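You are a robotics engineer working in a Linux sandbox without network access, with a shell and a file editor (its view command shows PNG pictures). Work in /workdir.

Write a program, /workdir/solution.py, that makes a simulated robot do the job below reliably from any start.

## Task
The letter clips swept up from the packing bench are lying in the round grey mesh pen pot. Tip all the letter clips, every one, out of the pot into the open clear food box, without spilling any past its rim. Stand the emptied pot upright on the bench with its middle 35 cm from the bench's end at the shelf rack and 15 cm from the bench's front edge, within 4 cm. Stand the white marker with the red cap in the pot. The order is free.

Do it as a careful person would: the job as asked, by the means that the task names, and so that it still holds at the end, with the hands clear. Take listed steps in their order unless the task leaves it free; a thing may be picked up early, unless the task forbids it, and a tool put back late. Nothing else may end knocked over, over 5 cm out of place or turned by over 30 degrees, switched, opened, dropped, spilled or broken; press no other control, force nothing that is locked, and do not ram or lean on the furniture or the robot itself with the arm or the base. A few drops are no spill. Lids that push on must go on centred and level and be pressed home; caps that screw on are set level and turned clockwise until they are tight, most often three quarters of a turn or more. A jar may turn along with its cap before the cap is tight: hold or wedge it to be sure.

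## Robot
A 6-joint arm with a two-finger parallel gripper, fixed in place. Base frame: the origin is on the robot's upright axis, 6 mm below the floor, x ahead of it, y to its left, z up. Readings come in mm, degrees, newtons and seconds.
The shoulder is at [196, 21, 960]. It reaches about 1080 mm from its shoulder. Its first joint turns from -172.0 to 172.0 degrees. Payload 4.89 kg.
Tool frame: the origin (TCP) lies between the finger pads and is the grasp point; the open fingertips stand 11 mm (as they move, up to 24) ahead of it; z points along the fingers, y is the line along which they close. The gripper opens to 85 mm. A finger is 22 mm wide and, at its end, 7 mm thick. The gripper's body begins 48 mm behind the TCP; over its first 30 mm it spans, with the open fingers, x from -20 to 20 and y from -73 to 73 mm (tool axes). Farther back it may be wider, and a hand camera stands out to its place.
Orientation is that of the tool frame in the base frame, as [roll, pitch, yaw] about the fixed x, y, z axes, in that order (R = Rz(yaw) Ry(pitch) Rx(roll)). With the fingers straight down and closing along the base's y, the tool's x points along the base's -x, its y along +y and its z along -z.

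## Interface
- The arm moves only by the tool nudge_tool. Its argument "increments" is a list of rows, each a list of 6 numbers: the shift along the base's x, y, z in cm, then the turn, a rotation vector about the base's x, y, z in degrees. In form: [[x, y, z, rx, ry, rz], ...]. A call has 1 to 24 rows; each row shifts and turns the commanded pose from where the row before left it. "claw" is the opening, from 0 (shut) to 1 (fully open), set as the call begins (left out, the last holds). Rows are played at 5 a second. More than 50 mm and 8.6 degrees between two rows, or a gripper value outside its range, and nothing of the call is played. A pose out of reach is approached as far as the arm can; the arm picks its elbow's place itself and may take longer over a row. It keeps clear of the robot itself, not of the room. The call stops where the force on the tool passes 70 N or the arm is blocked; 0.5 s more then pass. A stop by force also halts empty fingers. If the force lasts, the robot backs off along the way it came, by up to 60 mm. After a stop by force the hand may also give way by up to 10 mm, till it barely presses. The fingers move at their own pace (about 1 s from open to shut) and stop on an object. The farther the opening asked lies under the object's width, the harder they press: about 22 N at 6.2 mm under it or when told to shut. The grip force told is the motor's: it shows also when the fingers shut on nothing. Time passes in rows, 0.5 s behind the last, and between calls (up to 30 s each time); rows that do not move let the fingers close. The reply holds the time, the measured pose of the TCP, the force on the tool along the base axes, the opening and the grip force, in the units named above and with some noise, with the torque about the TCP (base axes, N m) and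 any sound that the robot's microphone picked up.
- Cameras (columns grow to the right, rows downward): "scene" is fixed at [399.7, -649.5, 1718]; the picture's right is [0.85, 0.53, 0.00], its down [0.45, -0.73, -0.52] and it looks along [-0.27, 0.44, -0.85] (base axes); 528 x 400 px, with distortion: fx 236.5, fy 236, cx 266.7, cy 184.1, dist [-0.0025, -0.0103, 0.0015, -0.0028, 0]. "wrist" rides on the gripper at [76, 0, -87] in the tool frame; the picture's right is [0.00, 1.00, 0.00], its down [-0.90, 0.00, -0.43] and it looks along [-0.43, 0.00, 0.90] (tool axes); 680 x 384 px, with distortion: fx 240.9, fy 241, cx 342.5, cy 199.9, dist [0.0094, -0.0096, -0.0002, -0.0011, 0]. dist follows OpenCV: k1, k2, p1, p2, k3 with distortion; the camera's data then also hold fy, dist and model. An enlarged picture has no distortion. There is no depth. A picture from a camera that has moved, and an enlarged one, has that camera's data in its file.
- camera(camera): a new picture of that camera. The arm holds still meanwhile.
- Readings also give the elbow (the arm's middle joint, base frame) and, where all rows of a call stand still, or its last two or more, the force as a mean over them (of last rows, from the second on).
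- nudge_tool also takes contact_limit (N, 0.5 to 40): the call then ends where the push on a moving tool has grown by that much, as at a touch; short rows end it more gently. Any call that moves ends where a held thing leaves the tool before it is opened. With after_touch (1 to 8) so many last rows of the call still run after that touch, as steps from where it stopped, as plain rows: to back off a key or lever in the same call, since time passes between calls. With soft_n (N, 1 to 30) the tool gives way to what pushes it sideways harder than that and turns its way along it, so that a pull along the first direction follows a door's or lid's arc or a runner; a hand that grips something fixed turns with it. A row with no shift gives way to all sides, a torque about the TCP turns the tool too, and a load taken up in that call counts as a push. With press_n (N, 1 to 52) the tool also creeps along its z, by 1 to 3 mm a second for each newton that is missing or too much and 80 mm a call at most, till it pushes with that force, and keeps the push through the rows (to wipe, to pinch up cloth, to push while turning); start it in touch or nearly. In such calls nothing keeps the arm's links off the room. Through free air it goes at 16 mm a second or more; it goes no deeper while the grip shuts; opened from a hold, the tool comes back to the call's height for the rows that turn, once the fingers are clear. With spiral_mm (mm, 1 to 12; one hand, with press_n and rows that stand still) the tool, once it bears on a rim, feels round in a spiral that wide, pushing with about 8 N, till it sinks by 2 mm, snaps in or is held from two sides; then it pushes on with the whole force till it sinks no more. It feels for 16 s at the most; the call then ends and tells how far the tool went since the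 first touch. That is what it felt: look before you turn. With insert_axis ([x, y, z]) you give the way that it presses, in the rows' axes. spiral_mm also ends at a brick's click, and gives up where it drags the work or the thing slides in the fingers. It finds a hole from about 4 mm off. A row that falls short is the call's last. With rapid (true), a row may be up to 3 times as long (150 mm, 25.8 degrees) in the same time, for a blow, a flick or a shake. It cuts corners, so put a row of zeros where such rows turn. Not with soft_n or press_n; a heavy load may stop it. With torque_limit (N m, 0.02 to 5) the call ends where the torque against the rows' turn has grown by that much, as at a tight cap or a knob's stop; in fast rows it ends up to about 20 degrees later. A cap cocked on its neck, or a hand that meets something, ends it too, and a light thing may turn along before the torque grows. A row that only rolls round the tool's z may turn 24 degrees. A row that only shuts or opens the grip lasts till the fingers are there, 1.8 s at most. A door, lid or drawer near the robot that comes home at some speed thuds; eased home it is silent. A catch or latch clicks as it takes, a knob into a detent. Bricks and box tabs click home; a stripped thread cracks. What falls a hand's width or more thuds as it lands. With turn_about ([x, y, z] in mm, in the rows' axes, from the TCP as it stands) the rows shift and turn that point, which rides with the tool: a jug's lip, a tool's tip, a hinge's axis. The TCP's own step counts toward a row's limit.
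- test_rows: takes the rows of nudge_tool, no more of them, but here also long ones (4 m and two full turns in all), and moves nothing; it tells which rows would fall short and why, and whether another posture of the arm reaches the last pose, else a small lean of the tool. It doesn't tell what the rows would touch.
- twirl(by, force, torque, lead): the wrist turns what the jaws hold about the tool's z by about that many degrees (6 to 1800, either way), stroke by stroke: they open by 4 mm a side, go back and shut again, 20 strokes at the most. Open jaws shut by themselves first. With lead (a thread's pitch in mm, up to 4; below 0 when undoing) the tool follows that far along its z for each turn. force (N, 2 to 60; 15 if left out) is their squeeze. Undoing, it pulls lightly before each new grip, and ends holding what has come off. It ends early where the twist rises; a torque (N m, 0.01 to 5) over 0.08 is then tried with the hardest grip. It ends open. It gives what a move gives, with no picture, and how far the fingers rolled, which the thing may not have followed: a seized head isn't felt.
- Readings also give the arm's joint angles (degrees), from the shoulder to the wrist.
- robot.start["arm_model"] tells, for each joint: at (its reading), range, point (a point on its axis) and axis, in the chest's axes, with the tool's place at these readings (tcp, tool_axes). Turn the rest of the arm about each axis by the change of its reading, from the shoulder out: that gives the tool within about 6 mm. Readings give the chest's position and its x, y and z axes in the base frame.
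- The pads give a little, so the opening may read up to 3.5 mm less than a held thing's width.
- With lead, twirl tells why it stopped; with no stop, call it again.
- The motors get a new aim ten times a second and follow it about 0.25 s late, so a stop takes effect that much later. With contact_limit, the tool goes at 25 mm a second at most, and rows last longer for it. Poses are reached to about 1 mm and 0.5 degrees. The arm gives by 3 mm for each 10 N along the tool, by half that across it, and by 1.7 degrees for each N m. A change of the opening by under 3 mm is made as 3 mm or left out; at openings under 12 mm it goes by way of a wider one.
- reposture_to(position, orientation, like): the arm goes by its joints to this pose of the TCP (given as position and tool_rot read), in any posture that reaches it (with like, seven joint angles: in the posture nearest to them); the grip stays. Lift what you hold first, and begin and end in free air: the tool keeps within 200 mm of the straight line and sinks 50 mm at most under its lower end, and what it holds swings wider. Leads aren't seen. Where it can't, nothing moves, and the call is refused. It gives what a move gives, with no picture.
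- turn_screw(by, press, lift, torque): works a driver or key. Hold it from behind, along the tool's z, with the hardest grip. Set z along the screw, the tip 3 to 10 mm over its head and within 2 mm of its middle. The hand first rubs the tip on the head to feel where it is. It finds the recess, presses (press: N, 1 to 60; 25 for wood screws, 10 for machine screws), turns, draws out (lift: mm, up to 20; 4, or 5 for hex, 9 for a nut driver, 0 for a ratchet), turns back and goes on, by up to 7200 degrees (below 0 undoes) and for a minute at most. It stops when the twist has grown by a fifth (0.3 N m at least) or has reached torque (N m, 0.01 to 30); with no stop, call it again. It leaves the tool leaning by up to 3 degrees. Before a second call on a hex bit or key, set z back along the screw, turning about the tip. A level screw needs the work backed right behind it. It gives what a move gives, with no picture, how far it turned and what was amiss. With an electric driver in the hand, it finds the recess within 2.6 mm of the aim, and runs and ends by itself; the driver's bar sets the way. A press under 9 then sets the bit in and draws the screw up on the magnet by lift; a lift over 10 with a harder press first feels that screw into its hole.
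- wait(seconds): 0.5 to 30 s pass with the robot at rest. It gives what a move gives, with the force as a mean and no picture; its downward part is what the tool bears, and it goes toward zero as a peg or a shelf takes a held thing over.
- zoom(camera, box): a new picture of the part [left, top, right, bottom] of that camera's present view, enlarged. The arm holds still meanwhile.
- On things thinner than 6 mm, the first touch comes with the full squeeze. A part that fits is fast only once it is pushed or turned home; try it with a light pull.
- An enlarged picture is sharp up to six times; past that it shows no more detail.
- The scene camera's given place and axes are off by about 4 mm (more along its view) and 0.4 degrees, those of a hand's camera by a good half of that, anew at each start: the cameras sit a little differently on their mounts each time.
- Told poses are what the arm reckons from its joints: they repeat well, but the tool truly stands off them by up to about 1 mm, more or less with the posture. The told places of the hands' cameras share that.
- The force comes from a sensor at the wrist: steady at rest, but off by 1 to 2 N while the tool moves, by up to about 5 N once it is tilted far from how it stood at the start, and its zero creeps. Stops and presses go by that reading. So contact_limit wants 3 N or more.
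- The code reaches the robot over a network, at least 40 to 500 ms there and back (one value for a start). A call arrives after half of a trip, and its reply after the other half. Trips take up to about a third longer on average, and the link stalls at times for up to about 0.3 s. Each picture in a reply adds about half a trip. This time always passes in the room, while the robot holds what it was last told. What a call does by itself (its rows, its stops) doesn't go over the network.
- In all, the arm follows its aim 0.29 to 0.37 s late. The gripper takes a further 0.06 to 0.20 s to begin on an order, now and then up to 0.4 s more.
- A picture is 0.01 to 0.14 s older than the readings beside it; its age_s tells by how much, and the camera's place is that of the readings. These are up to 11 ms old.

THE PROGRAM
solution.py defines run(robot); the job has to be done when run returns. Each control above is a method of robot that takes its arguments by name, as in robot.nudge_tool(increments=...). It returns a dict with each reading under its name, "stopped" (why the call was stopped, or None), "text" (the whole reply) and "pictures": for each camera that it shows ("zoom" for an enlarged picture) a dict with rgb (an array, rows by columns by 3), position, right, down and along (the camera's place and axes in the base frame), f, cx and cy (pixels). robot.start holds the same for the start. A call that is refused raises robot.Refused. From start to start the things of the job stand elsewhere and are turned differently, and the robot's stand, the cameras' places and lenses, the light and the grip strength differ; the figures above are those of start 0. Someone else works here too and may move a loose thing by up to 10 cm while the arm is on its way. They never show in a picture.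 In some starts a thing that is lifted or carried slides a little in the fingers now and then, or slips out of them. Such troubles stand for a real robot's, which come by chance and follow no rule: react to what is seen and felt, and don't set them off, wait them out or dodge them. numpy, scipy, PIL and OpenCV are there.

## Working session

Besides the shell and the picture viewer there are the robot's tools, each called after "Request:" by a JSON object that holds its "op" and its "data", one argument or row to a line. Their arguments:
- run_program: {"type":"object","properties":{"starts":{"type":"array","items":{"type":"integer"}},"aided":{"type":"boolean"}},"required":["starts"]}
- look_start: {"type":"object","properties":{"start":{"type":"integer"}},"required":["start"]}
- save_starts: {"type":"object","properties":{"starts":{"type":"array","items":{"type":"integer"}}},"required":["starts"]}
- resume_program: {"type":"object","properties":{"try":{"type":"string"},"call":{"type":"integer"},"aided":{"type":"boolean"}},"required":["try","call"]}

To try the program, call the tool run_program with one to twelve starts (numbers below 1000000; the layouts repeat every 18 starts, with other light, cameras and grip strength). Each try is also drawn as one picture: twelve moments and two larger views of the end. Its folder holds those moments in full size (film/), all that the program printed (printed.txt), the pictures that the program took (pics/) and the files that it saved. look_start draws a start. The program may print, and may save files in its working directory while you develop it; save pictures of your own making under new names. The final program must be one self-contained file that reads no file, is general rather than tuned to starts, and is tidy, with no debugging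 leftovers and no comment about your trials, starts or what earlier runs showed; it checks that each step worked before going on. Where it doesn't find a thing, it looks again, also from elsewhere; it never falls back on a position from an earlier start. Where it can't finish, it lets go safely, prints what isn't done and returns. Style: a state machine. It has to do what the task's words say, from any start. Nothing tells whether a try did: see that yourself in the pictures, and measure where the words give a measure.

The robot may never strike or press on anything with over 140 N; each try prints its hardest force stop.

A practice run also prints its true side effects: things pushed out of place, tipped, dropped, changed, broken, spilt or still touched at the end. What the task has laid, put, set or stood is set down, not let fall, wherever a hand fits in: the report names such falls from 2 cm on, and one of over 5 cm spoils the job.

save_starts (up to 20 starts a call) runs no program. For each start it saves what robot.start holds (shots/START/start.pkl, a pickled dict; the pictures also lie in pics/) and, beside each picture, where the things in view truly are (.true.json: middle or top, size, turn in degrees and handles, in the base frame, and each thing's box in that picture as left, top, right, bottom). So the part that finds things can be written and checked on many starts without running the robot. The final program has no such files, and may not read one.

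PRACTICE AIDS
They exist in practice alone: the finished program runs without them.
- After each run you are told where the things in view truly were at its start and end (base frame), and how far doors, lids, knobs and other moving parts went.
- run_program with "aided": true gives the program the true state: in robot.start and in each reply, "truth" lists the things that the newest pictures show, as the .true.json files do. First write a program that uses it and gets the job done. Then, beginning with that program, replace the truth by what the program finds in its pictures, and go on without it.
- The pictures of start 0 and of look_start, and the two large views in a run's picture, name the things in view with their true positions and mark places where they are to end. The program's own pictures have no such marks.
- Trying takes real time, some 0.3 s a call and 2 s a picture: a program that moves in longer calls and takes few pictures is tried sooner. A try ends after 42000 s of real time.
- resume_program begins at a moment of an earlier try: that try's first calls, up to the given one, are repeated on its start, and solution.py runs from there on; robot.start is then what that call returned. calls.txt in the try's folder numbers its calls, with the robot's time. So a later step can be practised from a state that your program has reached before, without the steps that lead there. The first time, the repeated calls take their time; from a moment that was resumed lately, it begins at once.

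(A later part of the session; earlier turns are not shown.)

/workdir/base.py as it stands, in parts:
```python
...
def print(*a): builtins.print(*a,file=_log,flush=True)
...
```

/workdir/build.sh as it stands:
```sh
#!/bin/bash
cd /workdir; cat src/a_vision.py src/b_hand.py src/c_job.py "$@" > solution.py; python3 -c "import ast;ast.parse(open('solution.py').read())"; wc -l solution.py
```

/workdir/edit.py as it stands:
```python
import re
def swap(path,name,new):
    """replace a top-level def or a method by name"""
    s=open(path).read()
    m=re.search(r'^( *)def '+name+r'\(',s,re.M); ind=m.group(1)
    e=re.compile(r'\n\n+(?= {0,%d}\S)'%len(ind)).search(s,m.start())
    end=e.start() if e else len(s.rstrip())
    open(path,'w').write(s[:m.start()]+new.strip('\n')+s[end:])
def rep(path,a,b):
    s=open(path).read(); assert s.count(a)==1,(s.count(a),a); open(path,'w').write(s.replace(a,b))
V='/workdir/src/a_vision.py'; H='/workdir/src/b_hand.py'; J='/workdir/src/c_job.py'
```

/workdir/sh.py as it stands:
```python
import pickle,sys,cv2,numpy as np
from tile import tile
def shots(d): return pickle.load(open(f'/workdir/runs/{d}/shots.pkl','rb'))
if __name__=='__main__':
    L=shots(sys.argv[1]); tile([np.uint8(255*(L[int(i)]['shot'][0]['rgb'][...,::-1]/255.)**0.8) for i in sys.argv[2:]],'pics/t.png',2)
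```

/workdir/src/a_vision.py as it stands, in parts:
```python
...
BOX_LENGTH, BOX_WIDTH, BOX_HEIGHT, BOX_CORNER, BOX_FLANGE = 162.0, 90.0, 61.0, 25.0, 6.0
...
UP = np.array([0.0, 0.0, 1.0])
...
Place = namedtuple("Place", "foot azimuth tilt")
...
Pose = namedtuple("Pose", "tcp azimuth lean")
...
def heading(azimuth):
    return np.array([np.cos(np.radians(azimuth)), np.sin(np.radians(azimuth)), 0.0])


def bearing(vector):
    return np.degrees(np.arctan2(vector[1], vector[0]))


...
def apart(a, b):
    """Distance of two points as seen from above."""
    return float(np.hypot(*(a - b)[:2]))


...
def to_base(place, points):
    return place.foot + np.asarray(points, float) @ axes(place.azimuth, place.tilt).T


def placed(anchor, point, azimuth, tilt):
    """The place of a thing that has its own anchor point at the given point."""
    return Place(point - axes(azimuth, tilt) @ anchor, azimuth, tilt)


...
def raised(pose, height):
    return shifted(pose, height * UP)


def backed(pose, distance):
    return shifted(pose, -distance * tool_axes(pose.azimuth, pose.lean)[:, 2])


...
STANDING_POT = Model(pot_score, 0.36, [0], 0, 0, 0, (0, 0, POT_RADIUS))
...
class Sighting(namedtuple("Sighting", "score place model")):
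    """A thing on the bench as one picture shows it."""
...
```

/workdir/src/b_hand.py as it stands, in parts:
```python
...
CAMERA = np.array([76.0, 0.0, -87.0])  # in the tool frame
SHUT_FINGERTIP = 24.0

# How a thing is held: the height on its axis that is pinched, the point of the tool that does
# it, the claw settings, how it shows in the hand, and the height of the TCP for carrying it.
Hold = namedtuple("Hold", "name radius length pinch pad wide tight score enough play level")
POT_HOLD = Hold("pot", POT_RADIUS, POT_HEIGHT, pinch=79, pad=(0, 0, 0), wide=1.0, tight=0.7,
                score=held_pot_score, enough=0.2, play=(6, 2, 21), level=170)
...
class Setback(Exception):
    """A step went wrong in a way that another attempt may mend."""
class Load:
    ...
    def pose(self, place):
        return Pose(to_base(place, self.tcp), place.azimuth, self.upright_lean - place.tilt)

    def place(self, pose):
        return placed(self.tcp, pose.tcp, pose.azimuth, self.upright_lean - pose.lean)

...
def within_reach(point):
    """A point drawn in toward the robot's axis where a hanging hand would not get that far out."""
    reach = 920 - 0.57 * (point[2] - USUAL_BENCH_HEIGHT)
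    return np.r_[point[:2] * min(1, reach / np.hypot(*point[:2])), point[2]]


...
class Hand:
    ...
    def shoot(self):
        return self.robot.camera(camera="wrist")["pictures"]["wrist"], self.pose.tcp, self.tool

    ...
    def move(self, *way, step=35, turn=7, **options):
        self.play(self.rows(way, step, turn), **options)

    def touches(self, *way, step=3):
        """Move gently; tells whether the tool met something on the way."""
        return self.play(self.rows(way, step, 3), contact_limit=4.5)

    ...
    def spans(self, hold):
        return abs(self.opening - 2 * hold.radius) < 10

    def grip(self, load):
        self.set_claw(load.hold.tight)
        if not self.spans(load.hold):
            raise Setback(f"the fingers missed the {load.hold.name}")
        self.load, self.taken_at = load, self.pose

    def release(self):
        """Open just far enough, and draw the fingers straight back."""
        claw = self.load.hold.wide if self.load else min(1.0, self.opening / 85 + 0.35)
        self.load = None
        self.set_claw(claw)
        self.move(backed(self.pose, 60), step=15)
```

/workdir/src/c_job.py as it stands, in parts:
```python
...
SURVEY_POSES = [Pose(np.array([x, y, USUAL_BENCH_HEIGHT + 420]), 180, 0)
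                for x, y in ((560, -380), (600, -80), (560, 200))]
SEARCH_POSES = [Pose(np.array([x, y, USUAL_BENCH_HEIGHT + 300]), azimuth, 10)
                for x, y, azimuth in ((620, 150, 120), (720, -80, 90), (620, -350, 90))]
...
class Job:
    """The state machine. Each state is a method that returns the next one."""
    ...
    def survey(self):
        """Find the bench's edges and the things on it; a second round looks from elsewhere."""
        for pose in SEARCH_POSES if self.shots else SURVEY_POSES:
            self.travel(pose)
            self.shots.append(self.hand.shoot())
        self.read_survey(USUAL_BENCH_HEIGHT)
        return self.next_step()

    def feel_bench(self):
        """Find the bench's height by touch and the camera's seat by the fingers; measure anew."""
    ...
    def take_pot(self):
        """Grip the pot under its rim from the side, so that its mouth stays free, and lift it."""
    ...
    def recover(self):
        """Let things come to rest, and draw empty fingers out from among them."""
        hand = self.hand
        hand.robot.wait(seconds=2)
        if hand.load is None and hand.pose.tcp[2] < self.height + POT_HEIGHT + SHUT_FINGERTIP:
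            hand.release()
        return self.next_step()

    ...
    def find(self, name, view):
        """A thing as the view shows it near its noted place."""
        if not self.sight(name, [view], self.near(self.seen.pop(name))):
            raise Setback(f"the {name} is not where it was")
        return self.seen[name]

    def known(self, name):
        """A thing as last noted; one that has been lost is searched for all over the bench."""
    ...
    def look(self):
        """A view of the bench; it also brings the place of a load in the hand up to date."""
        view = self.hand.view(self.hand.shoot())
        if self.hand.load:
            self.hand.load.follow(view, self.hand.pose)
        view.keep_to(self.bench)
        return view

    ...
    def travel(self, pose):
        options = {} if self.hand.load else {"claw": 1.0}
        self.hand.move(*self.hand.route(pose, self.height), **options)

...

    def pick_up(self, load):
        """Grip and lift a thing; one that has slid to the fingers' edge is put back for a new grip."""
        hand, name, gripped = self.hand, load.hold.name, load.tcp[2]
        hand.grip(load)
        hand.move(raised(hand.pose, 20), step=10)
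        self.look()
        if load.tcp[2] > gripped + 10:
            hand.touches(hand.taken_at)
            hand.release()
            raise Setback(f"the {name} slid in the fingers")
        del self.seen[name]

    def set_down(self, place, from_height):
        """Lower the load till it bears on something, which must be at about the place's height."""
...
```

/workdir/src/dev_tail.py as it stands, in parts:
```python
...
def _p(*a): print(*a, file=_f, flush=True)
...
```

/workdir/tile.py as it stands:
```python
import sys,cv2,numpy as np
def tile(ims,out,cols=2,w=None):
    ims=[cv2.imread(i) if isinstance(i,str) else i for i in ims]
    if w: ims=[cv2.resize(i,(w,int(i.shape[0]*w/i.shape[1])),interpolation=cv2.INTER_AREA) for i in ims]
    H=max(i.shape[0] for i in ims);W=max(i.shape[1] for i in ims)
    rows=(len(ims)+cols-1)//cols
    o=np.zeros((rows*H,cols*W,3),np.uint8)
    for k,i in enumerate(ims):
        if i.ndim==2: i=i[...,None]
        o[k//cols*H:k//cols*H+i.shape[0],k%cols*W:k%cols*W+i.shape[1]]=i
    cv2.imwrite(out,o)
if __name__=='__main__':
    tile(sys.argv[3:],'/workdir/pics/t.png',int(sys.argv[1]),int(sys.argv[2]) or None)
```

View /workdir/pics/t.png

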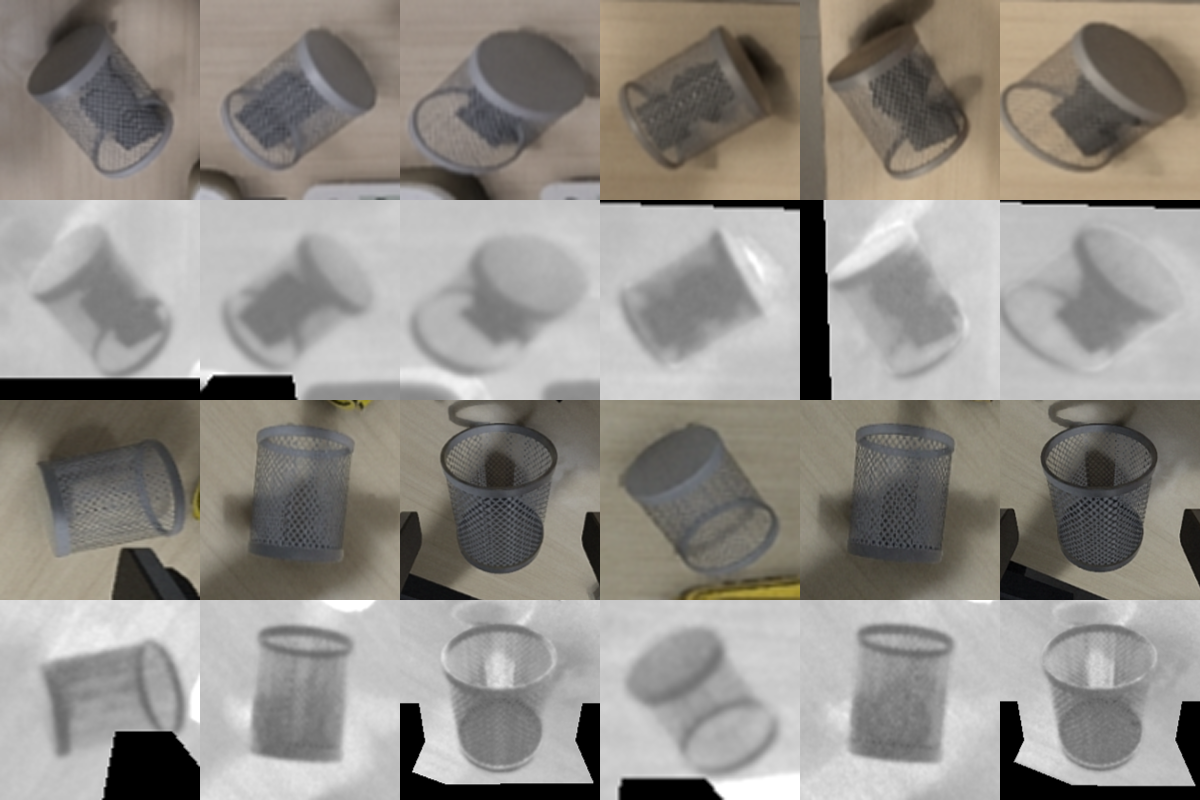

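```bash
cd /workdir && python3 - <<'EOF'
from edit import *
rep(H, "wide=1.0, tight=0.7,", "wide=1.0, tight=0.86,")
rep(H, "SHUT_FINGERTIP = 24.0\n", "SHUT_FINGERTIP = 24.0\nFULL_OPENING = 85.0\n")
rep(H, "self.opening / 85 + 0.35", "self.opening / FULL_OPENING + 0.35")
rep(H, "return abs(self.opening - 2 * hold.radius) < 10", "return FULL_OPENING * hold.tight + 2.5 < self.opening < 2 * hold.radius + 10")
swap(J, 'pick_up', '''
    def pick_up(self, load):
        """Grip and lift a thing; one that has slid to the fingers' edge is put back for a new grip."""
        hand, name, gripped = self.hand, load.hold.name, load.tcp[2]
        hand.grip(load)
        hand.move(raised(hand.pose, BOX_HEIGHT + 10), step=10)
        self.look()
        if load.tcp[2] > gripped + 10:
            hand.touches(hand.taken_at)
            hand.release()
            raise Setback(f"the {name} slid in the fingers")
        del self.seen[name]
''')
EOF
cat > src/dev_lift.py <<'EOF'


# ---- dev: practise lifting
def run(robot):
    j = Job(robot); h = j.hand
    j.survey(); j.feel_bench()
    out = []
    for n in range(8):
        a = j.known('pot').spot
        try:
            j.take_pot()
            h.move(raised(h.taken_at, 25)); j.set_down(Place(a, h.pose.azimuth, 0), 14)
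            j.seen['pot'] = Sighting(0, Place(a, 0, 0), STANDING_POT)
            out.append('ok')
        except Setback as e:
            j.recover()
            j.seen['pot'] = Sighting(0, Place(a, 0, 0), STANDING_POT)
            try:
                p = j.find('pot', j.look()); out.append(f'{str(e)[8:15]} {p.place.tilt} {apart(p.spot, a):.0f}')
            except Setback:
                out.append(f'{str(e)[8:15]} lost'); break
    print(out)
EOF
./build.sh src/dev_tail.py src/dev_lift.py
```

```text
1003 solution.py
```

Request:
{"op": "run_program", "data": {
  "starts": [26,28,32]
}}

```text
start 26: the program ran to its end; ended at 234 s after 111 calls; force stops 0; side effects: none; picture: runs/018_start26/film.png
truly, at the start (base frame, mm): pen pot middle [625.0, -158.0, 950.0], turned -110.0 degrees; food box middle [605.0, 56.0, 931.0], turned 170.0 degrees; letter clip middle [626.0, -158.0, 924.0], turned -110.0 degrees; packing bench top [859.0, -270.0, 901.0], turned -91.0 degrees; marker pen middle [833.0, 10.0, 910.0], turned -1.0 degrees
truly, at the end (base frame, mm): pen pot middle [635.0, -159.0, 950.0], turned -119.0 degrees; food box middle [605.0, 56.0, 931.0], turned 170.0 degrees; letter clip middle [634.0, -170.0, 911.0], turned -110.0 degrees; letter clip middle [637.0, -167.0, 924.0], turned -102.0 degrees; letter clip middle [626.0, -163.0, 936.0], turned -129.0 degrees; packing bench top [859.0, -270.0, 901.0], turned -91.0 degrees; marker pen middle [833.0, 10.0, 910.0], turned -1.0 degrees; clip tail middle [623.0, -161.0, 942.0], turned to -0.0 degrees (shut 0.0, open 22.0); clip tail middle [633.0, -166.0, 929.0], turned to -0.0 degrees (shut 0.0, open 22.0); clip tail middle [630.0, -168.0, 916.0], turned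 to -0.0 degrees (shut 0.0, open 22.0); kitchen scale tare button middle [774.0, -234.0, 920.0], slid to -0.0 (shut 0.0, open 2.0); kitchen scale middle [860.0, -180.0, 910.0], turned -91.0 degrees; marker cap middle [833.0, -42.0, 910.0], turned -1.0 degrees; taped box of rice middle [783.0, -400.0, 926.0], turned -88.0 degrees; taped box of noodles middle [913.0, -401.0, 926.0], turned -95.0 degrees; lid middle [782.0, -550.0, 1017.0], turned -91.0 degrees
truly, parts that move: clip tail turns from 0 (shut) to 22 (open) degrees: -0 at the start, -0 to -0 on the way, -0 at the end; top drawer slides from 0 (shut) to 475 (open) mm: 0 at the start, 0 to 0 on the way, 0 at the end; second drawer slides from 0 (shut) to 475 (open) mm: 0 at the start, 0 to 0 on the way, 0 at the end; clip tail turns from 0 (shut) to 22 (open) degrees: -0 at the start, -0 to -0 on the way, -0 at the end; clip tail turns from 0 (shut) to 22 (open) degrees: -0 at the start, -0 to -0 on the way, -0 at the end; kitchen scale tare button slides from 0 (shut) to 2 (open) mm: -0 at the start, -0 to -0 on the way, -0 at the end; clip tail turns from 0 (shut) to 22 (open) degrees: -0 at the start, -0 to -0 on the way, -0 at the end; clip tail turns from 0 (shut) to 22 (open) degrees: -0 at the start, -0 to -0 on the way, -0 at the end
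['ok', 'ok', 'slipped 0 8', 'ok', 'slipped 0 2', 'ok', 'ok', 'ok']

start 28: the program ran to its end; ended at 89 s after 33 calls; force stops 0; side effects: pen pot tipped; picture: runs/018_start28/film.png
truly, at the start (base frame, mm): pen pot middle [539.0, -391.0, 956.0], turned -145.0 degrees; food box middle [584.0, -209.0, 937.0], turned -39.0 degrees; letter clip middle [541.0, -392.0, 929.0], turned -145.0 degrees; letter clip middle [541.0, -392.0, 942.0], turned -145.0 degrees; packing bench top [917.0, -338.0, 907.0], turned -92.0 degrees; marker pen middle [896.0, -57.0, 916.0], turned -2.0 degrees
truly, at the end (base frame, mm): pen pot middle [578.0, -463.0, 946.0], turned -150.0 degrees; food box middle [584.0, -209.0, 937.0], turned -39.0 degrees; letter clip middle [571.0, -468.0, 929.0], turned 154.0 degrees; letter clip middle [600.0, -498.0, 924.0], turned -59.0 degrees; letter clip middle [624.0, -543.0, 914.0], turned 40.0 degrees; packing bench top [917.0, -338.0, 907.0], turned -92.0 degrees; marker pen middle [896.0, -57.0, 916.0], turned -2.0 degrees; clip tail middle [568.0, -473.0, 927.0], turned to -0.0 degrees (shut 0.0, open 22.0); clip tail middle [622.0, -540.0, 908.0], turned to -0.0 degrees (shut 0.0, open 22.0); taped box of rice middle [838.0, -465.0, 932.0], turned -89.0 degrees; kitchen scale tare button middle [832.0, -300.0, 926.0], slid to -0.0 (shut 0.0, open 2.0); lid middle [834.0, -615.0, 1022.0], turned -92.0 degrees; takeaway cup middle [833.0, -615.0, 963.0], turned -92.0 degrees; kitchen scale middle [920.0, -248.0, 916.0], turned -92.0 degrees; lid middle [829.0, -725.0, 1117.0], turned -92.0 degrees; water bottle middle [829.0, -725.0, 1013.0], turned -92.0 degrees
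truly, parts that move: clip tail turns from 0 (shut) to 22 (open) degrees: -0 at the start, -0 to -0 on the way, -0 at the end; top drawer slides from 0 (shut) to 475 (open) mm: 0 at the start, 0 to 0 on the way, 0 at the end; second drawer slides from 0 (shut) to 475 (open) mm: 0 at the start, 0 to 0 on the way, 0 at the end; kitchen scale tare button slides from 0 (shut) to 2 (open) mm: -0 at the start, -0 to -0 on the way, -0 at the end; clip tail turns from 0 (shut) to 22 (open) degrees: -0 at the start, -0 to -0 on the way, -0 at the end; clip tail turns from 0 (shut) to 22 (open) degrees: -0 at the start, -0 to -0 on the way, -0 at the end; clip tail turns from 0 (shut) to 22 (open) degrees: -0 at the start, -0 to -0 on the way, -0 at the end; clip tail turns from 0 (shut) to 22 (open) degrees: -0 at the start, -0 to -0 on the way, -0 at the end
['slipped 0 1', 'slipped lost']

start 32: the program ran to its end; ended at 259 s after 119 calls; force stops 0; side effects: none; picture: runs/018_start32/film.png
truly, at the start (base frame, mm): pen pot middle [680.0, -187.0, 956.0], turned 149.0 degrees; food box middle [598.0, -20.0, 938.0], turned -178.0 degrees; letter clip middle [679.0, -188.0, 917.0], turned 149.0 degrees; letter clip middle [679.0, -188.0, 930.0], turned 149.0 degrees; letter clip middle [679.0, -188.0, 943.0], turned 149.0 degrees; packing bench top [945.0, -275.0, 907.0], turned -89.0 degrees; marker pen middle [911.0, 5.0, 916.0], turned 1.0 degrees; clip tail middle [681.0, -185.0, 948.0], turned to -0.0 degrees (shut 0.0, open 22.0)
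truly, at the end (base frame, mm): pen pot middle [684.0, -183.0, 956.0], turned 155.0 degrees; food box middle [598.0, -20.0, 938.0], turned -178.0 degrees; letter clip middle [683.0, -185.0, 917.0], turned 155.0 degrees; letter clip middle [683.0, -185.0, 930.0], turned 155.0 degrees; letter clip middle [683.0, -183.0, 943.0], turned 155.0 degrees; packing bench top [945.0, -275.0, 907.0], turned -89.0 degrees; marker pen middle [911.0, 5.0, 916.0], turned 1.0 degrees; clip tail middle [685.0, -180.0, 948.0], turned to -0.0 degrees (shut 0.0, open 22.0); clip tail middle [685.0, -181.0, 935.0], turned to -0.0 degrees (shut 0.0, open 22.0); kitchen scale tare button middle [859.0, -242.0, 926.0], slid to -0.0 (shut 0.0, open 2.0); kitchen scale middle [944.0, -185.0, 916.0], turned -89.0 degrees; taped box of rice middle [872.0, -407.0, 933.0], turned -86.0 degrees; marker cap middle [913.0, -47.0, 916.0], turned 1.0 degrees; taped box of noodles middle [1002.0, -404.0, 933.0], turned -93.0 degrees; lid middle [876.0, -556.0, 1023.0], turned -89.0 degrees; takeaway cup middle [875.0, -556.0, 964.0], turned -89.0 degrees
truly, parts that move: clip tail turns from 0 (shut) to 22 (open) degrees: -0 at the start, -0 to -0 on the way, -0 at the end; top drawer slides from 0 (shut) to 475 (open) mm: 0 at the start, 0 to 0 on the way, 0 at the end; second drawer slides from 0 (shut) to 475 (open) mm: 0 at the start, 0 to 0 on the way, 0 at the end; kitchen scale tare button slides from 0 (shut) to 2 (open) mm: -0 at the start, -0 to -0 on the way, -0 at the end; clip tail turns from 0 (shut) to 22 (open) degrees: -0 at the start, -0 to -0 on the way, -0 at the end; clip tail turns from 0 (shut) to 22 (open) degrees: -0 at the start, -0 to -0 on the way, -0 at the end; clip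 tail turns from 0 (shut) to 22 (open) degrees: -0 at the start, -0 to -0 on the way, -0 at the end; clip tail turns from 0 (shut) to 22 (open) degrees: -0 at the start, -0 to -0 on the way, -0 at the end
['slid in 0 3', 'slid in 0 1', 'ok', 'ok', 'ok', 'ok', 'ok', 'ok']
```

```bash
cd /workdir && for s in 26 28 32; do echo "--- $s"; grep -E '^  t|follow|^==' runs/018_start$s/log.txt | grep -B5 -A3 -E 'recover' | cut -c1-125 | grep -v '^--' | grep -v '^== recover'; done; grep -c pic runs/018_start28/log.txt; python3 sh.py 018_start28 5 6 8 9
```

```text
--- 26
  t103.3 [ 570.4 -178.5 1120.2] 21 20 w 85.1 F [0.3, 0.3, 0.2]  
  t106.6 [ 565.  -178.6 1016.5] 21 60 w 85.1 F [1.4, 0.2, -1.1]  
  t110.9 [ 627.3 -155.7  979.7] 21 60 w 85.1 F [0.9, -0.4, -1.1]  
  t113.1 [ 627.9 -156.3  979.8] 21 60 w 77.7 F [0.7, 0.0, -0.9]  
  t115.4 [ 627.6 -155.8 1049.8] 21 60 w 73.7 F [0.4, -0.3, -1.5] stopped in row 8: the held thing left the tool; the commande
== take_pot
  t121.0 [ 578.1 -178.8 1120.5] 21 20 w 85.1 F [0.4, 0.9, -0.4]  
  t124.2 [ 573.9 -180.8 1017.2] 21 60 w 85.1 F [1.2, -0.1, -1.4]  
  t145.0 [ 578.5 -178.3 1120.6] 21 20 w 85.1 F [0.4, 0.3, -0.6]  
  t148.3 [ 573.  -180.3 1016.4] 21 60 w 85.1 F [1.5, 0.2, -1.4]  
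  t152.6 [ 636.5 -157.2  979.2] 21 60 w 85.1 F [0.1, -0.3, -1.5]  
  t154.8 [ 636.2 -157.4  979.3] 21 60 w 79.6 F [0.1, -0.5, -1.3]  
  t156.7 [ 636.2 -157.1 1033.6] 21 60 w 73.7 F [1.4, -0.1, -1.6] stopped in row 7: the held thing left the tool; the commande
== take_pot
  t162.2 [ 580.8 -179.6 1120.9] 21 20 w 85.1 F [0.7, 0.3, 0.0]  
  t165.5 [ 575.7 -180.5 1017.1] 21 60 w 85.1 F [0.8, 0.4, -0.7]  
--- 28
  t54.2 [ 480.2 -393.6 1127. ] -1 20 w 85.2 F [-0.8, -0.1, 1.0]  
  t57.7 [ 475.2 -390.2 1022.1] -1 60 w 85.2 F [-0.1, -0.8, 2.9]  
  t62.2 [ 541.3 -390.3  984.4] -1 60 w 85.2 F [-0.8, -0.8, 3.1]  
  t64.4 [ 541.1 -390.2  984.5] -1 60 w 79.0 F [-0.8, -0.8, 3.2]  
  t66.8 [ 540.9 -390.2 1055.2] -1 60 w 73.2 F [-0.8, -0.4, 2.0] stopped in row 8: the held thing left the tool; the commanded
== take_pot
  t72.6 [ 481.9 -393.  1126.1] -1 20 w 85.2 F [0.0, 0.0, 0.7]  
  t76.2 [ 476.1 -392.1 1021.6] -1 60 w 85.2 F [-0.4, -0.7, 3.5]  
  t80.6 [ 542.7 -392.5  984.8] -1 60 w 85.2 F [-0.6, -0.6, 2.9]  
  t82.9 [ 542.6 -392.5  985. ] -1 60 w 79.0 F [-0.6, -0.7, 2.9]  
  t85.8 [ 542.7 -392.8 1056.2] -1 60 w 73.2 F [-0.6, -1.0, 2.4] stopped in row 8: the held thing left the tool; the commanded
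--- 32
  t65.2 [ 680.9 -185.8 1056.3] 20 60 w 78.0 F [-2.3, 0.5, 0.4]  
     follow 0.28 [  6.2  -0.  102.5] 58.5
  t70.4 [ 681.3 -184.9 1016.9] 20 60 w 78.0 F [-2.4, 0.8, 2.6] stopped in row 16: the force on the tool changed by as much as
  t72.7 [ 681.3 -184.9 1016.9] 20 60 w 85.2 F [-2.4, 0.8, 2.6]  
  t74.5 [ 632.8 -203.3 1046.8] 20 60 w 85.2 F [-2.5, 0.7, 2.0]  
== take_pot
  t80.3 [ 624.3 -204.4 1126.9] 20 20 w 85.2 F [-0.9, 0.9, 0.6]  
  t83.8 [ 618.3 -207.2 1023.7] 20 60 w 85.2 F [-2.5, 0.9, 2.5]  
  t93.1 [ 681.5 -184.  1056.7] 20 60 w 78.0 F [-2.2, 0.6, 0.1]  
     follow 0.29 [ -0.5   0.  101.2] 60.5
  t99.0 [ 681.7 -184.1 1009. ] 20 60 w 78.0 F [-1.7, 0.6, 2.7] stopped in row 18: the force on the tool changed by as much as
  t101.0 [ 681.6 -184.1 1009. ] 20 60 w 85.2 F [-2.1, 1.0, 2.6]  
  t102.8 [ 632.2 -201.3 1039.1] 20 60 w 85.2 F [-2.3, 0.4, 1.7]  
== take_pot
  t108.6 [ 625.  -204.4 1127.5] 20 20 w 85.2 F [-0.5, 0.8, 0.8]  
  t112.1 [ 619.7 -206.7 1023.4] 20 60 w 85.2 F [-2.8, 0.8, 2.6]  
10
```

View /workdir/runs/018_start28/film.png

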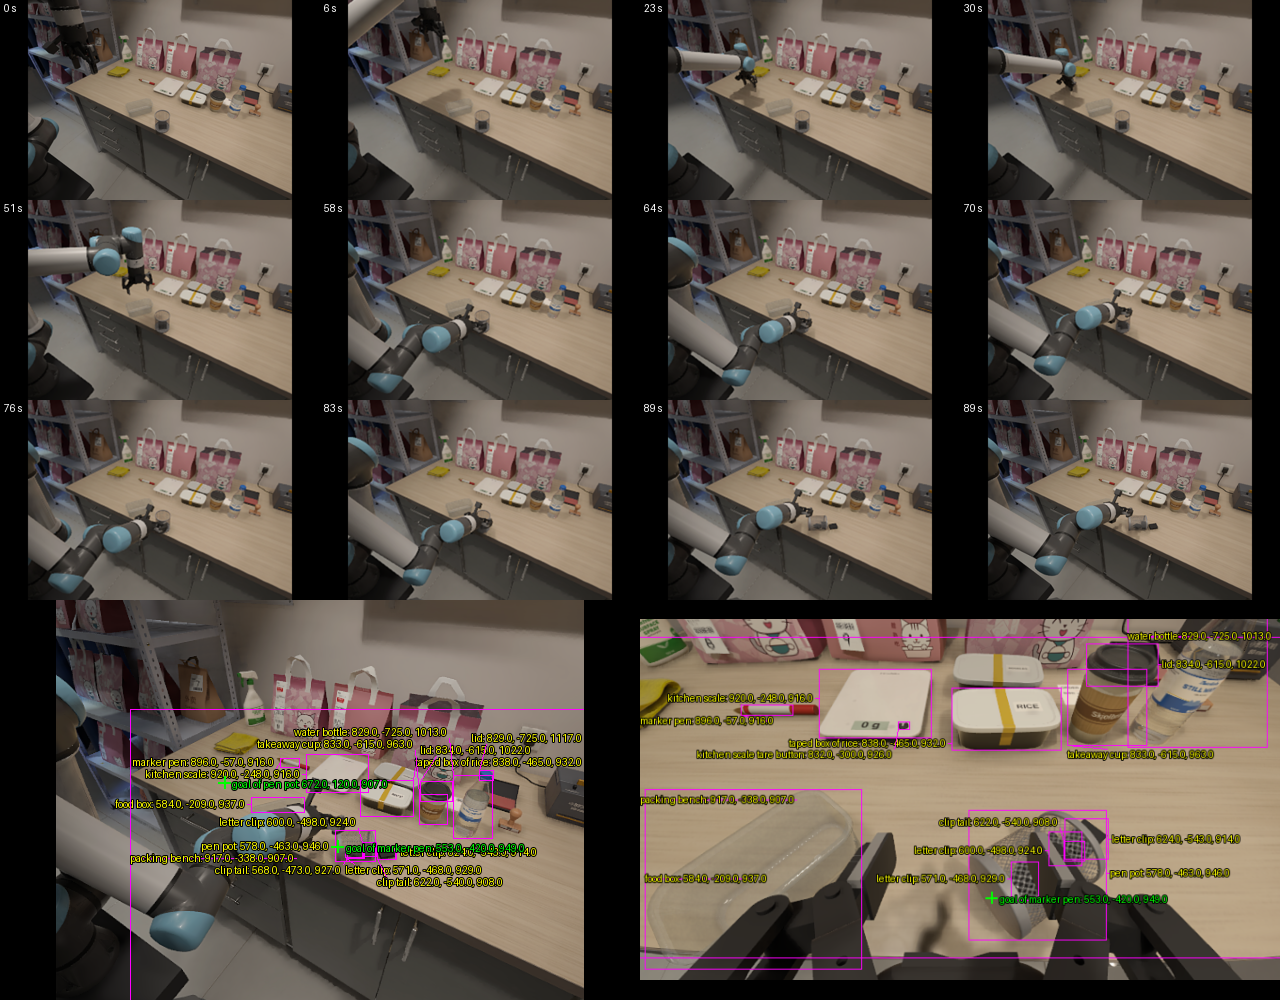

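```bash
cd /workdir && cat > src/dev_lift.py <<'EOF'


# ---- dev: practise lifting with a deep grip
POT_HOLD = POT_HOLD._replace(pinch=55)
POT_GRIP_LEANS = (78,)
def _pick(s, load):
    s.hand.grip(load); s.hand.move(raised(s.hand.pose, 71), step=10); s.hand.shoot()
Job.pick_up = _pick
def run(robot):
    j = Job(robot); h = j.hand
    j.survey(); j.feel_bench()
    out = []
    for n in range(8):
        a = j.known('pot').spot
        try:
            j.take_pot()
            h.touches(raised(h.taken_at, -8)); out.append(f'{h.pose.tcp[2] - h.taken_at.tcp[2]:.0f}'); h.release()
            j.seen['pot'] = Sighting(0, Place(a, 0, 0), STANDING_POT)
        except Setback as e:
            j.recover()
            j.seen['pot'] = Sighting(0, Place(a, 0, 0), STANDING_POT)
            try:
                p = j.find('pot', j.look()); out.append(f'{str(e)[4:25]} {p.place.tilt} {apart(p.spot, a):.0f}')
            except Setback:
                out.append(f'{str(e)[4:25]} lost'); break
    print(out)
EOF
./build.sh src/dev_tail.py src/dev_lift.py
```

```text
1007 solution.py
```

Request:
{"op": "run_program", "data": {
  "starts": [28,26]
}}

```text
start 28: the program ran to its end; ended at 214 s after 88 calls; force stops 0; side effects: none; picture: runs/019_start28/film.png
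truly, at the start (base frame, mm): pen pot middle [539.0, -391.0, 956.0], turned -145.0 degrees; food box middle [584.0, -209.0, 937.0], turned -39.0 degrees; letter clip middle [541.0, -392.0, 929.0], turned -145.0 degrees; letter clip middle [541.0, -392.0, 942.0], turned -145.0 degrees; packing bench top [917.0, -338.0, 907.0], turned -92.0 degrees; marker pen middle [896.0, -57.0, 916.0], turned -2.0 degrees
truly, at the end (base frame, mm): pen pot middle [541.0, -391.0, 956.0], turned -140.0 degrees; food box middle [584.0, -209.0, 937.0], turned -39.0 degrees; letter clip middle [544.0, -399.0, 929.0], turned -138.0 degrees; letter clip middle [543.0, -388.0, 942.0], turned -128.0 degrees; packing bench top [917.0, -338.0, 907.0], turned -92.0 degrees; marker pen middle [896.0, -57.0, 916.0], turned -2.0 degrees; clip tail middle [539.0, -385.0, 947.0], turned to -0.0 degrees (shut 0.0, open 22.0); clip tail middle [541.0, -396.0, 934.0], turned to -0.0 degrees (shut 0.0, open 22.0); taped box of rice middle [838.0, -465.0, 932.0], turned -89.0 degrees; kitchen scale tare button middle [832.0, -300.0, 926.0], slid to -0.0 (shut 0.0, open 2.0); lid middle [834.0, -615.0, 1022.0], turned -92.0 degrees; takeaway cup middle [833.0, -615.0, 963.0], turned -92.0 degrees; kitchen scale middle [920.0, -248.0, 916.0], turned -92.0 degrees; water bottle middle [829.0, -725.0, 1013.0], turned -92.0 degrees; taped box of noodles middle [968.0, -470.0, 932.0], turned -96.0 degrees; lid middle [829.0, -725.0, 1117.0], turned -92.0 degrees
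truly, parts that move: clip tail turns from 0 (shut) to 22 (open) degrees: -0 at the start, -0 to -0 on the way, -0 at the end; top drawer slides from 0 (shut) to 475 (open) mm: 0 at the start, 0 to 0 on the way, 0 at the end; second drawer slides from 0 (shut) to 475 (open) mm: 0 at the start, 0 to 0 on the way, 0 at the end; kitchen scale tare button slides from 0 (shut) to 2 (open) mm: -0 at the start, -0 to -0 on the way, -0 at the end; clip tail turns from 0 (shut) to 22 (open) degrees: -0 at the start, -0 to -0 on the way, -0 at the end; clip tail turns from 0 (shut) to 22 (open) degrees: -0 at the start, -0 to -0 on the way, -0 at the end; clip tail turns from 0 (shut) to 22 (open) degrees: -0 at the start, -0 to -0 on the way, -0 at the end; clip tail turns from 0 (shut) to 22 (open) degrees: -0 at the start, -0 to -0 on the way, -0 at the end
['-0', '0', '-0', '0', '0', 'pot slipped out of th lost']

start 26: the program ran to its end; ended at 266 s after 114 calls; force stops 0; side effects: none; picture: runs/019_start26/film.png
truly, at the start (base frame, mm): pen pot middle [625.0, -158.0, 950.0], turned -110.0 degrees; food box middle [605.0, 56.0, 931.0], turned 170.0 degrees; letter clip middle [626.0, -158.0, 924.0], turned -110.0 degrees; packing bench top [859.0, -270.0, 901.0], turned -91.0 degrees; marker pen middle [833.0, 10.0, 910.0], turned -1.0 degrees
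truly, at the end (base frame, mm): pen pot middle [624.0, -168.0, 950.0], turned -116.0 degrees; food box middle [605.0, 56.0, 931.0], turned 170.0 degrees; letter clip middle [617.0, -163.0, 911.0], turned -132.0 degrees; letter clip middle [617.0, -164.0, 924.0], turned -140.0 degrees; letter clip middle [614.0, -170.0, 936.0], turned -154.0 degrees; packing bench top [859.0, -270.0, 901.0], turned -91.0 degrees; marker pen middle [833.0, 10.0, 910.0], turned -1.0 degrees; clip tail middle [613.0, -166.0, 942.0], turned to -0.0 degrees (shut 0.0, open 22.0); clip tail middle [614.0, -161.0, 929.0], turned to -0.0 degrees (shut 0.0, open 22.0); clip tail middle [614.0, -161.0, 916.0], turned to -0.0 degrees (shut 0.0, open 22.0); kitchen scale tare button middle [774.0, -234.0, 920.0], slid to -0.0 (shut 0.0, open 2.0); kitchen scale middle [860.0, -180.0, 910.0], turned -91.0 degrees; marker cap middle [833.0, -42.0, 910.0], turned -1.0 degrees; taped box of rice middle [783.0, -400.0, 926.0], turned -88.0 degrees; taped box of noodles middle [913.0, -401.0, 926.0], turned -95.0 degrees; lid middle [782.0, -550.0, 1017.0], turned -91.0 degrees
truly, parts that move: clip tail turns from 0 (shut) to 22 (open) degrees: -0 at the start, -0 to -0 on the way, -0 at the end; top drawer slides from 0 (shut) to 475 (open) mm: 0 at the start, 0 to 0 on the way, 0 at the end; second drawer slides from 0 (shut) to 475 (open) mm: 0 at the start, 0 to 0 on the way, 0 at the end; clip tail turns from 0 (shut) to 22 (open) degrees: -0 at the start, -0 to -0 on the way, -0 at the end; clip tail turns from 0 (shut) to 22 (open) degrees: -0 at the start, -0 to -0 on the way, -0 at the end; kitchen scale tare button slides from 0 (shut) to 2 (open) mm: -0 at the start, -0 to -0 on the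 way, -0 at the end; clip tail turns from 0 (shut) to 22 (open) degrees: -0 at the start, -0 to -0 on the way, -0 at the end; clip tail turns from 0 (shut) to 22 (open) degrees: -0 at the start, -0 to -0 on the way, -0 at the end
['0', '0', '19', '0', '0', '3', '0', '51']
```

```bash
cd /workdir && grep -E '^  t|pic|^==' runs/019_start28/log.txt | tail -9 | cut -c1-140;  tail -4 runs/019_start28/log.txt; grep -E '^  t|pic' runs/019_start26/log.txt | grep -B2 -A1 -E 'pic (12|21|27)$' | cut -c1-140; python3 sh.py 019_start26 6 12 21 27
```

```text
  t197.1 [ 481.2 -392.1 1125.8] -1 20 w 85.2 F [-0.4, 0.2, 0.8]  
   pic 19
  t201.4 [ 469.  -390.   976.1] -1 78 w 85.2 F [-0.5, -0.9, 3.9]  
   pic 20
  t205.9 [ 543.3 -391.5  960.4] -1 78 w 85.2 F [-0.9, -0.8, 3.5]  
  t208.2 [ 543.2 -391.5  960.4] -1 78 w 79.0 F [-1.0, -0.6, 3.6]  
  t210.5 [ 543.6 -391.5 1031.3] -1 78 w 73.5 F [0.1, -0.9, 3.1] stopped in row 8: the held thing left the tool; the commanded pose is now th
== recover
   pic 21
== recover
   pic 21
     match pot 0.34 [ 542.2 -391.9  905.8] az0
     match lying_pot 0.18 [ 553.6 -396.3  905.8] az117
  t120.2 [ 631.1 -160.1  955.1] 21 78 w 77.2 F [1.2, -0.2, -2.0]  
  t122.7 [ 631.2 -159.9 1026.4] 21 78 w 77.2 F [1.9, -0.8, -4.2]  
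   pic 12
  t127.6 [ 631.3 -159.6  974.1] 21 78 w 77.2 F [2.0, -0.3, -1.1] stopped in row 20: the force on the tool changed by as much as was asked; t
--
  t201.2 [ 633.9 -161.   955.1] 21 78 w 77.2 F [0.6, 0.0, -1.8]  
  t203.7 [ 634.5 -161.3 1026.2] 21 78 w 77.2 F [1.2, -0.4, -4.0]  
   pic 21
  t209.7 [ 634.6 -160.9  958.3] 21 78 w 77.2 F [1.7, 0.3, -2.1] stopped in row 24: the force on the tool changed by as much as was asked; th
--
  t256.2 [ 635.  -163.5  954.8] 20 78 w 77.2 F [1.1, -1.3, -2.1]  
  t259.3 [ 635.6 -163.4 1026. ] 21 78 w 77.2 F [1.8, -0.5, -4.1]  
   pic 27
  t262.1 [ 635.5 -163.7 1006.1] 21 78 w 77.2 F [2.2, -0.1, -1.8] stopped in row 9: the force on the tool changed by as much as was asked; th
```

View /workdir/pics/t.png

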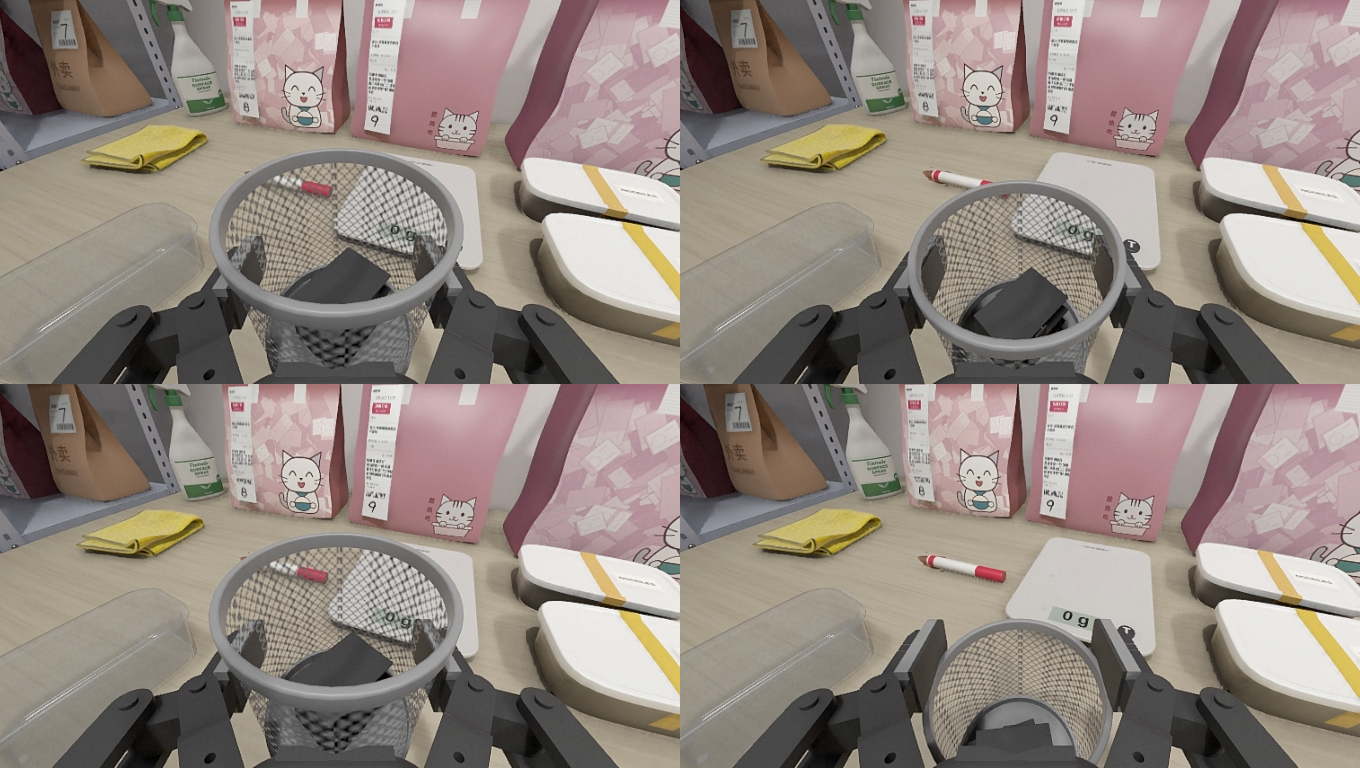

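```bash
cd /workdir && python3 - <<'EOF'
from edit import *
rep(J, '''        hand.move(raised(hand.pose, BOX_HEIGHT + 10), step=10)
''', '''        hand.move(raised(hand.pose, 20), step=10)
        hand.move(raised(hand.pose, BOX_HEIGHT))
''')
EOF
cat > src/dev_lay.py <<'EOF'


# ---- dev: lay the full pot down and picture it from many sides
def run(robot):
    j = Job(robot); h = j.hand
    j.survey(); j.feel_bench()
    rng = np.random.default_rng(int(abs(j.seen['pot'].spot[0] * 100)))
    for n in range(5):
        try: j.take_pot(); break
        except Setback as e: print(e); j.recover()
    spot = to_base(j.bench, [rng.uniform(130, 200), rng.uniform(-1050, -950), 0])
    az = rng.uniform(-20, 280)
    lying = placed(49 * UP, spot + 40 * UP, az, 90)
    pose = h.load.pose(placed(49 * UP, spot + 40 * UP, az, 84))
    try:
        j.travel(raised(pose, 60)); h.touches(raised(pose, -5)); h.release()
    except Setback as e: print(e); j.recover()
    poses = SURVEY_POSES[:2] + SEARCH_POSES[1:] + [Pose(within_reach(spot + 220 * UP - 60 * heading(a)), a, 20) for a in (bearing(spot) + 35, az)]
    poses.append(backed(Pose(to_base(lying, 79 * UP), az, -30), 75))
    first = len(_L)
    for p in poses:
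        try: j.travel(p)
        except Setback as e: print(e)
        h.shoot()
    _p('LAID', first, *spot, az)
EOF
./build.sh src/dev_tail.py src/dev_lay.py
```

```text
1007 solution.py
```

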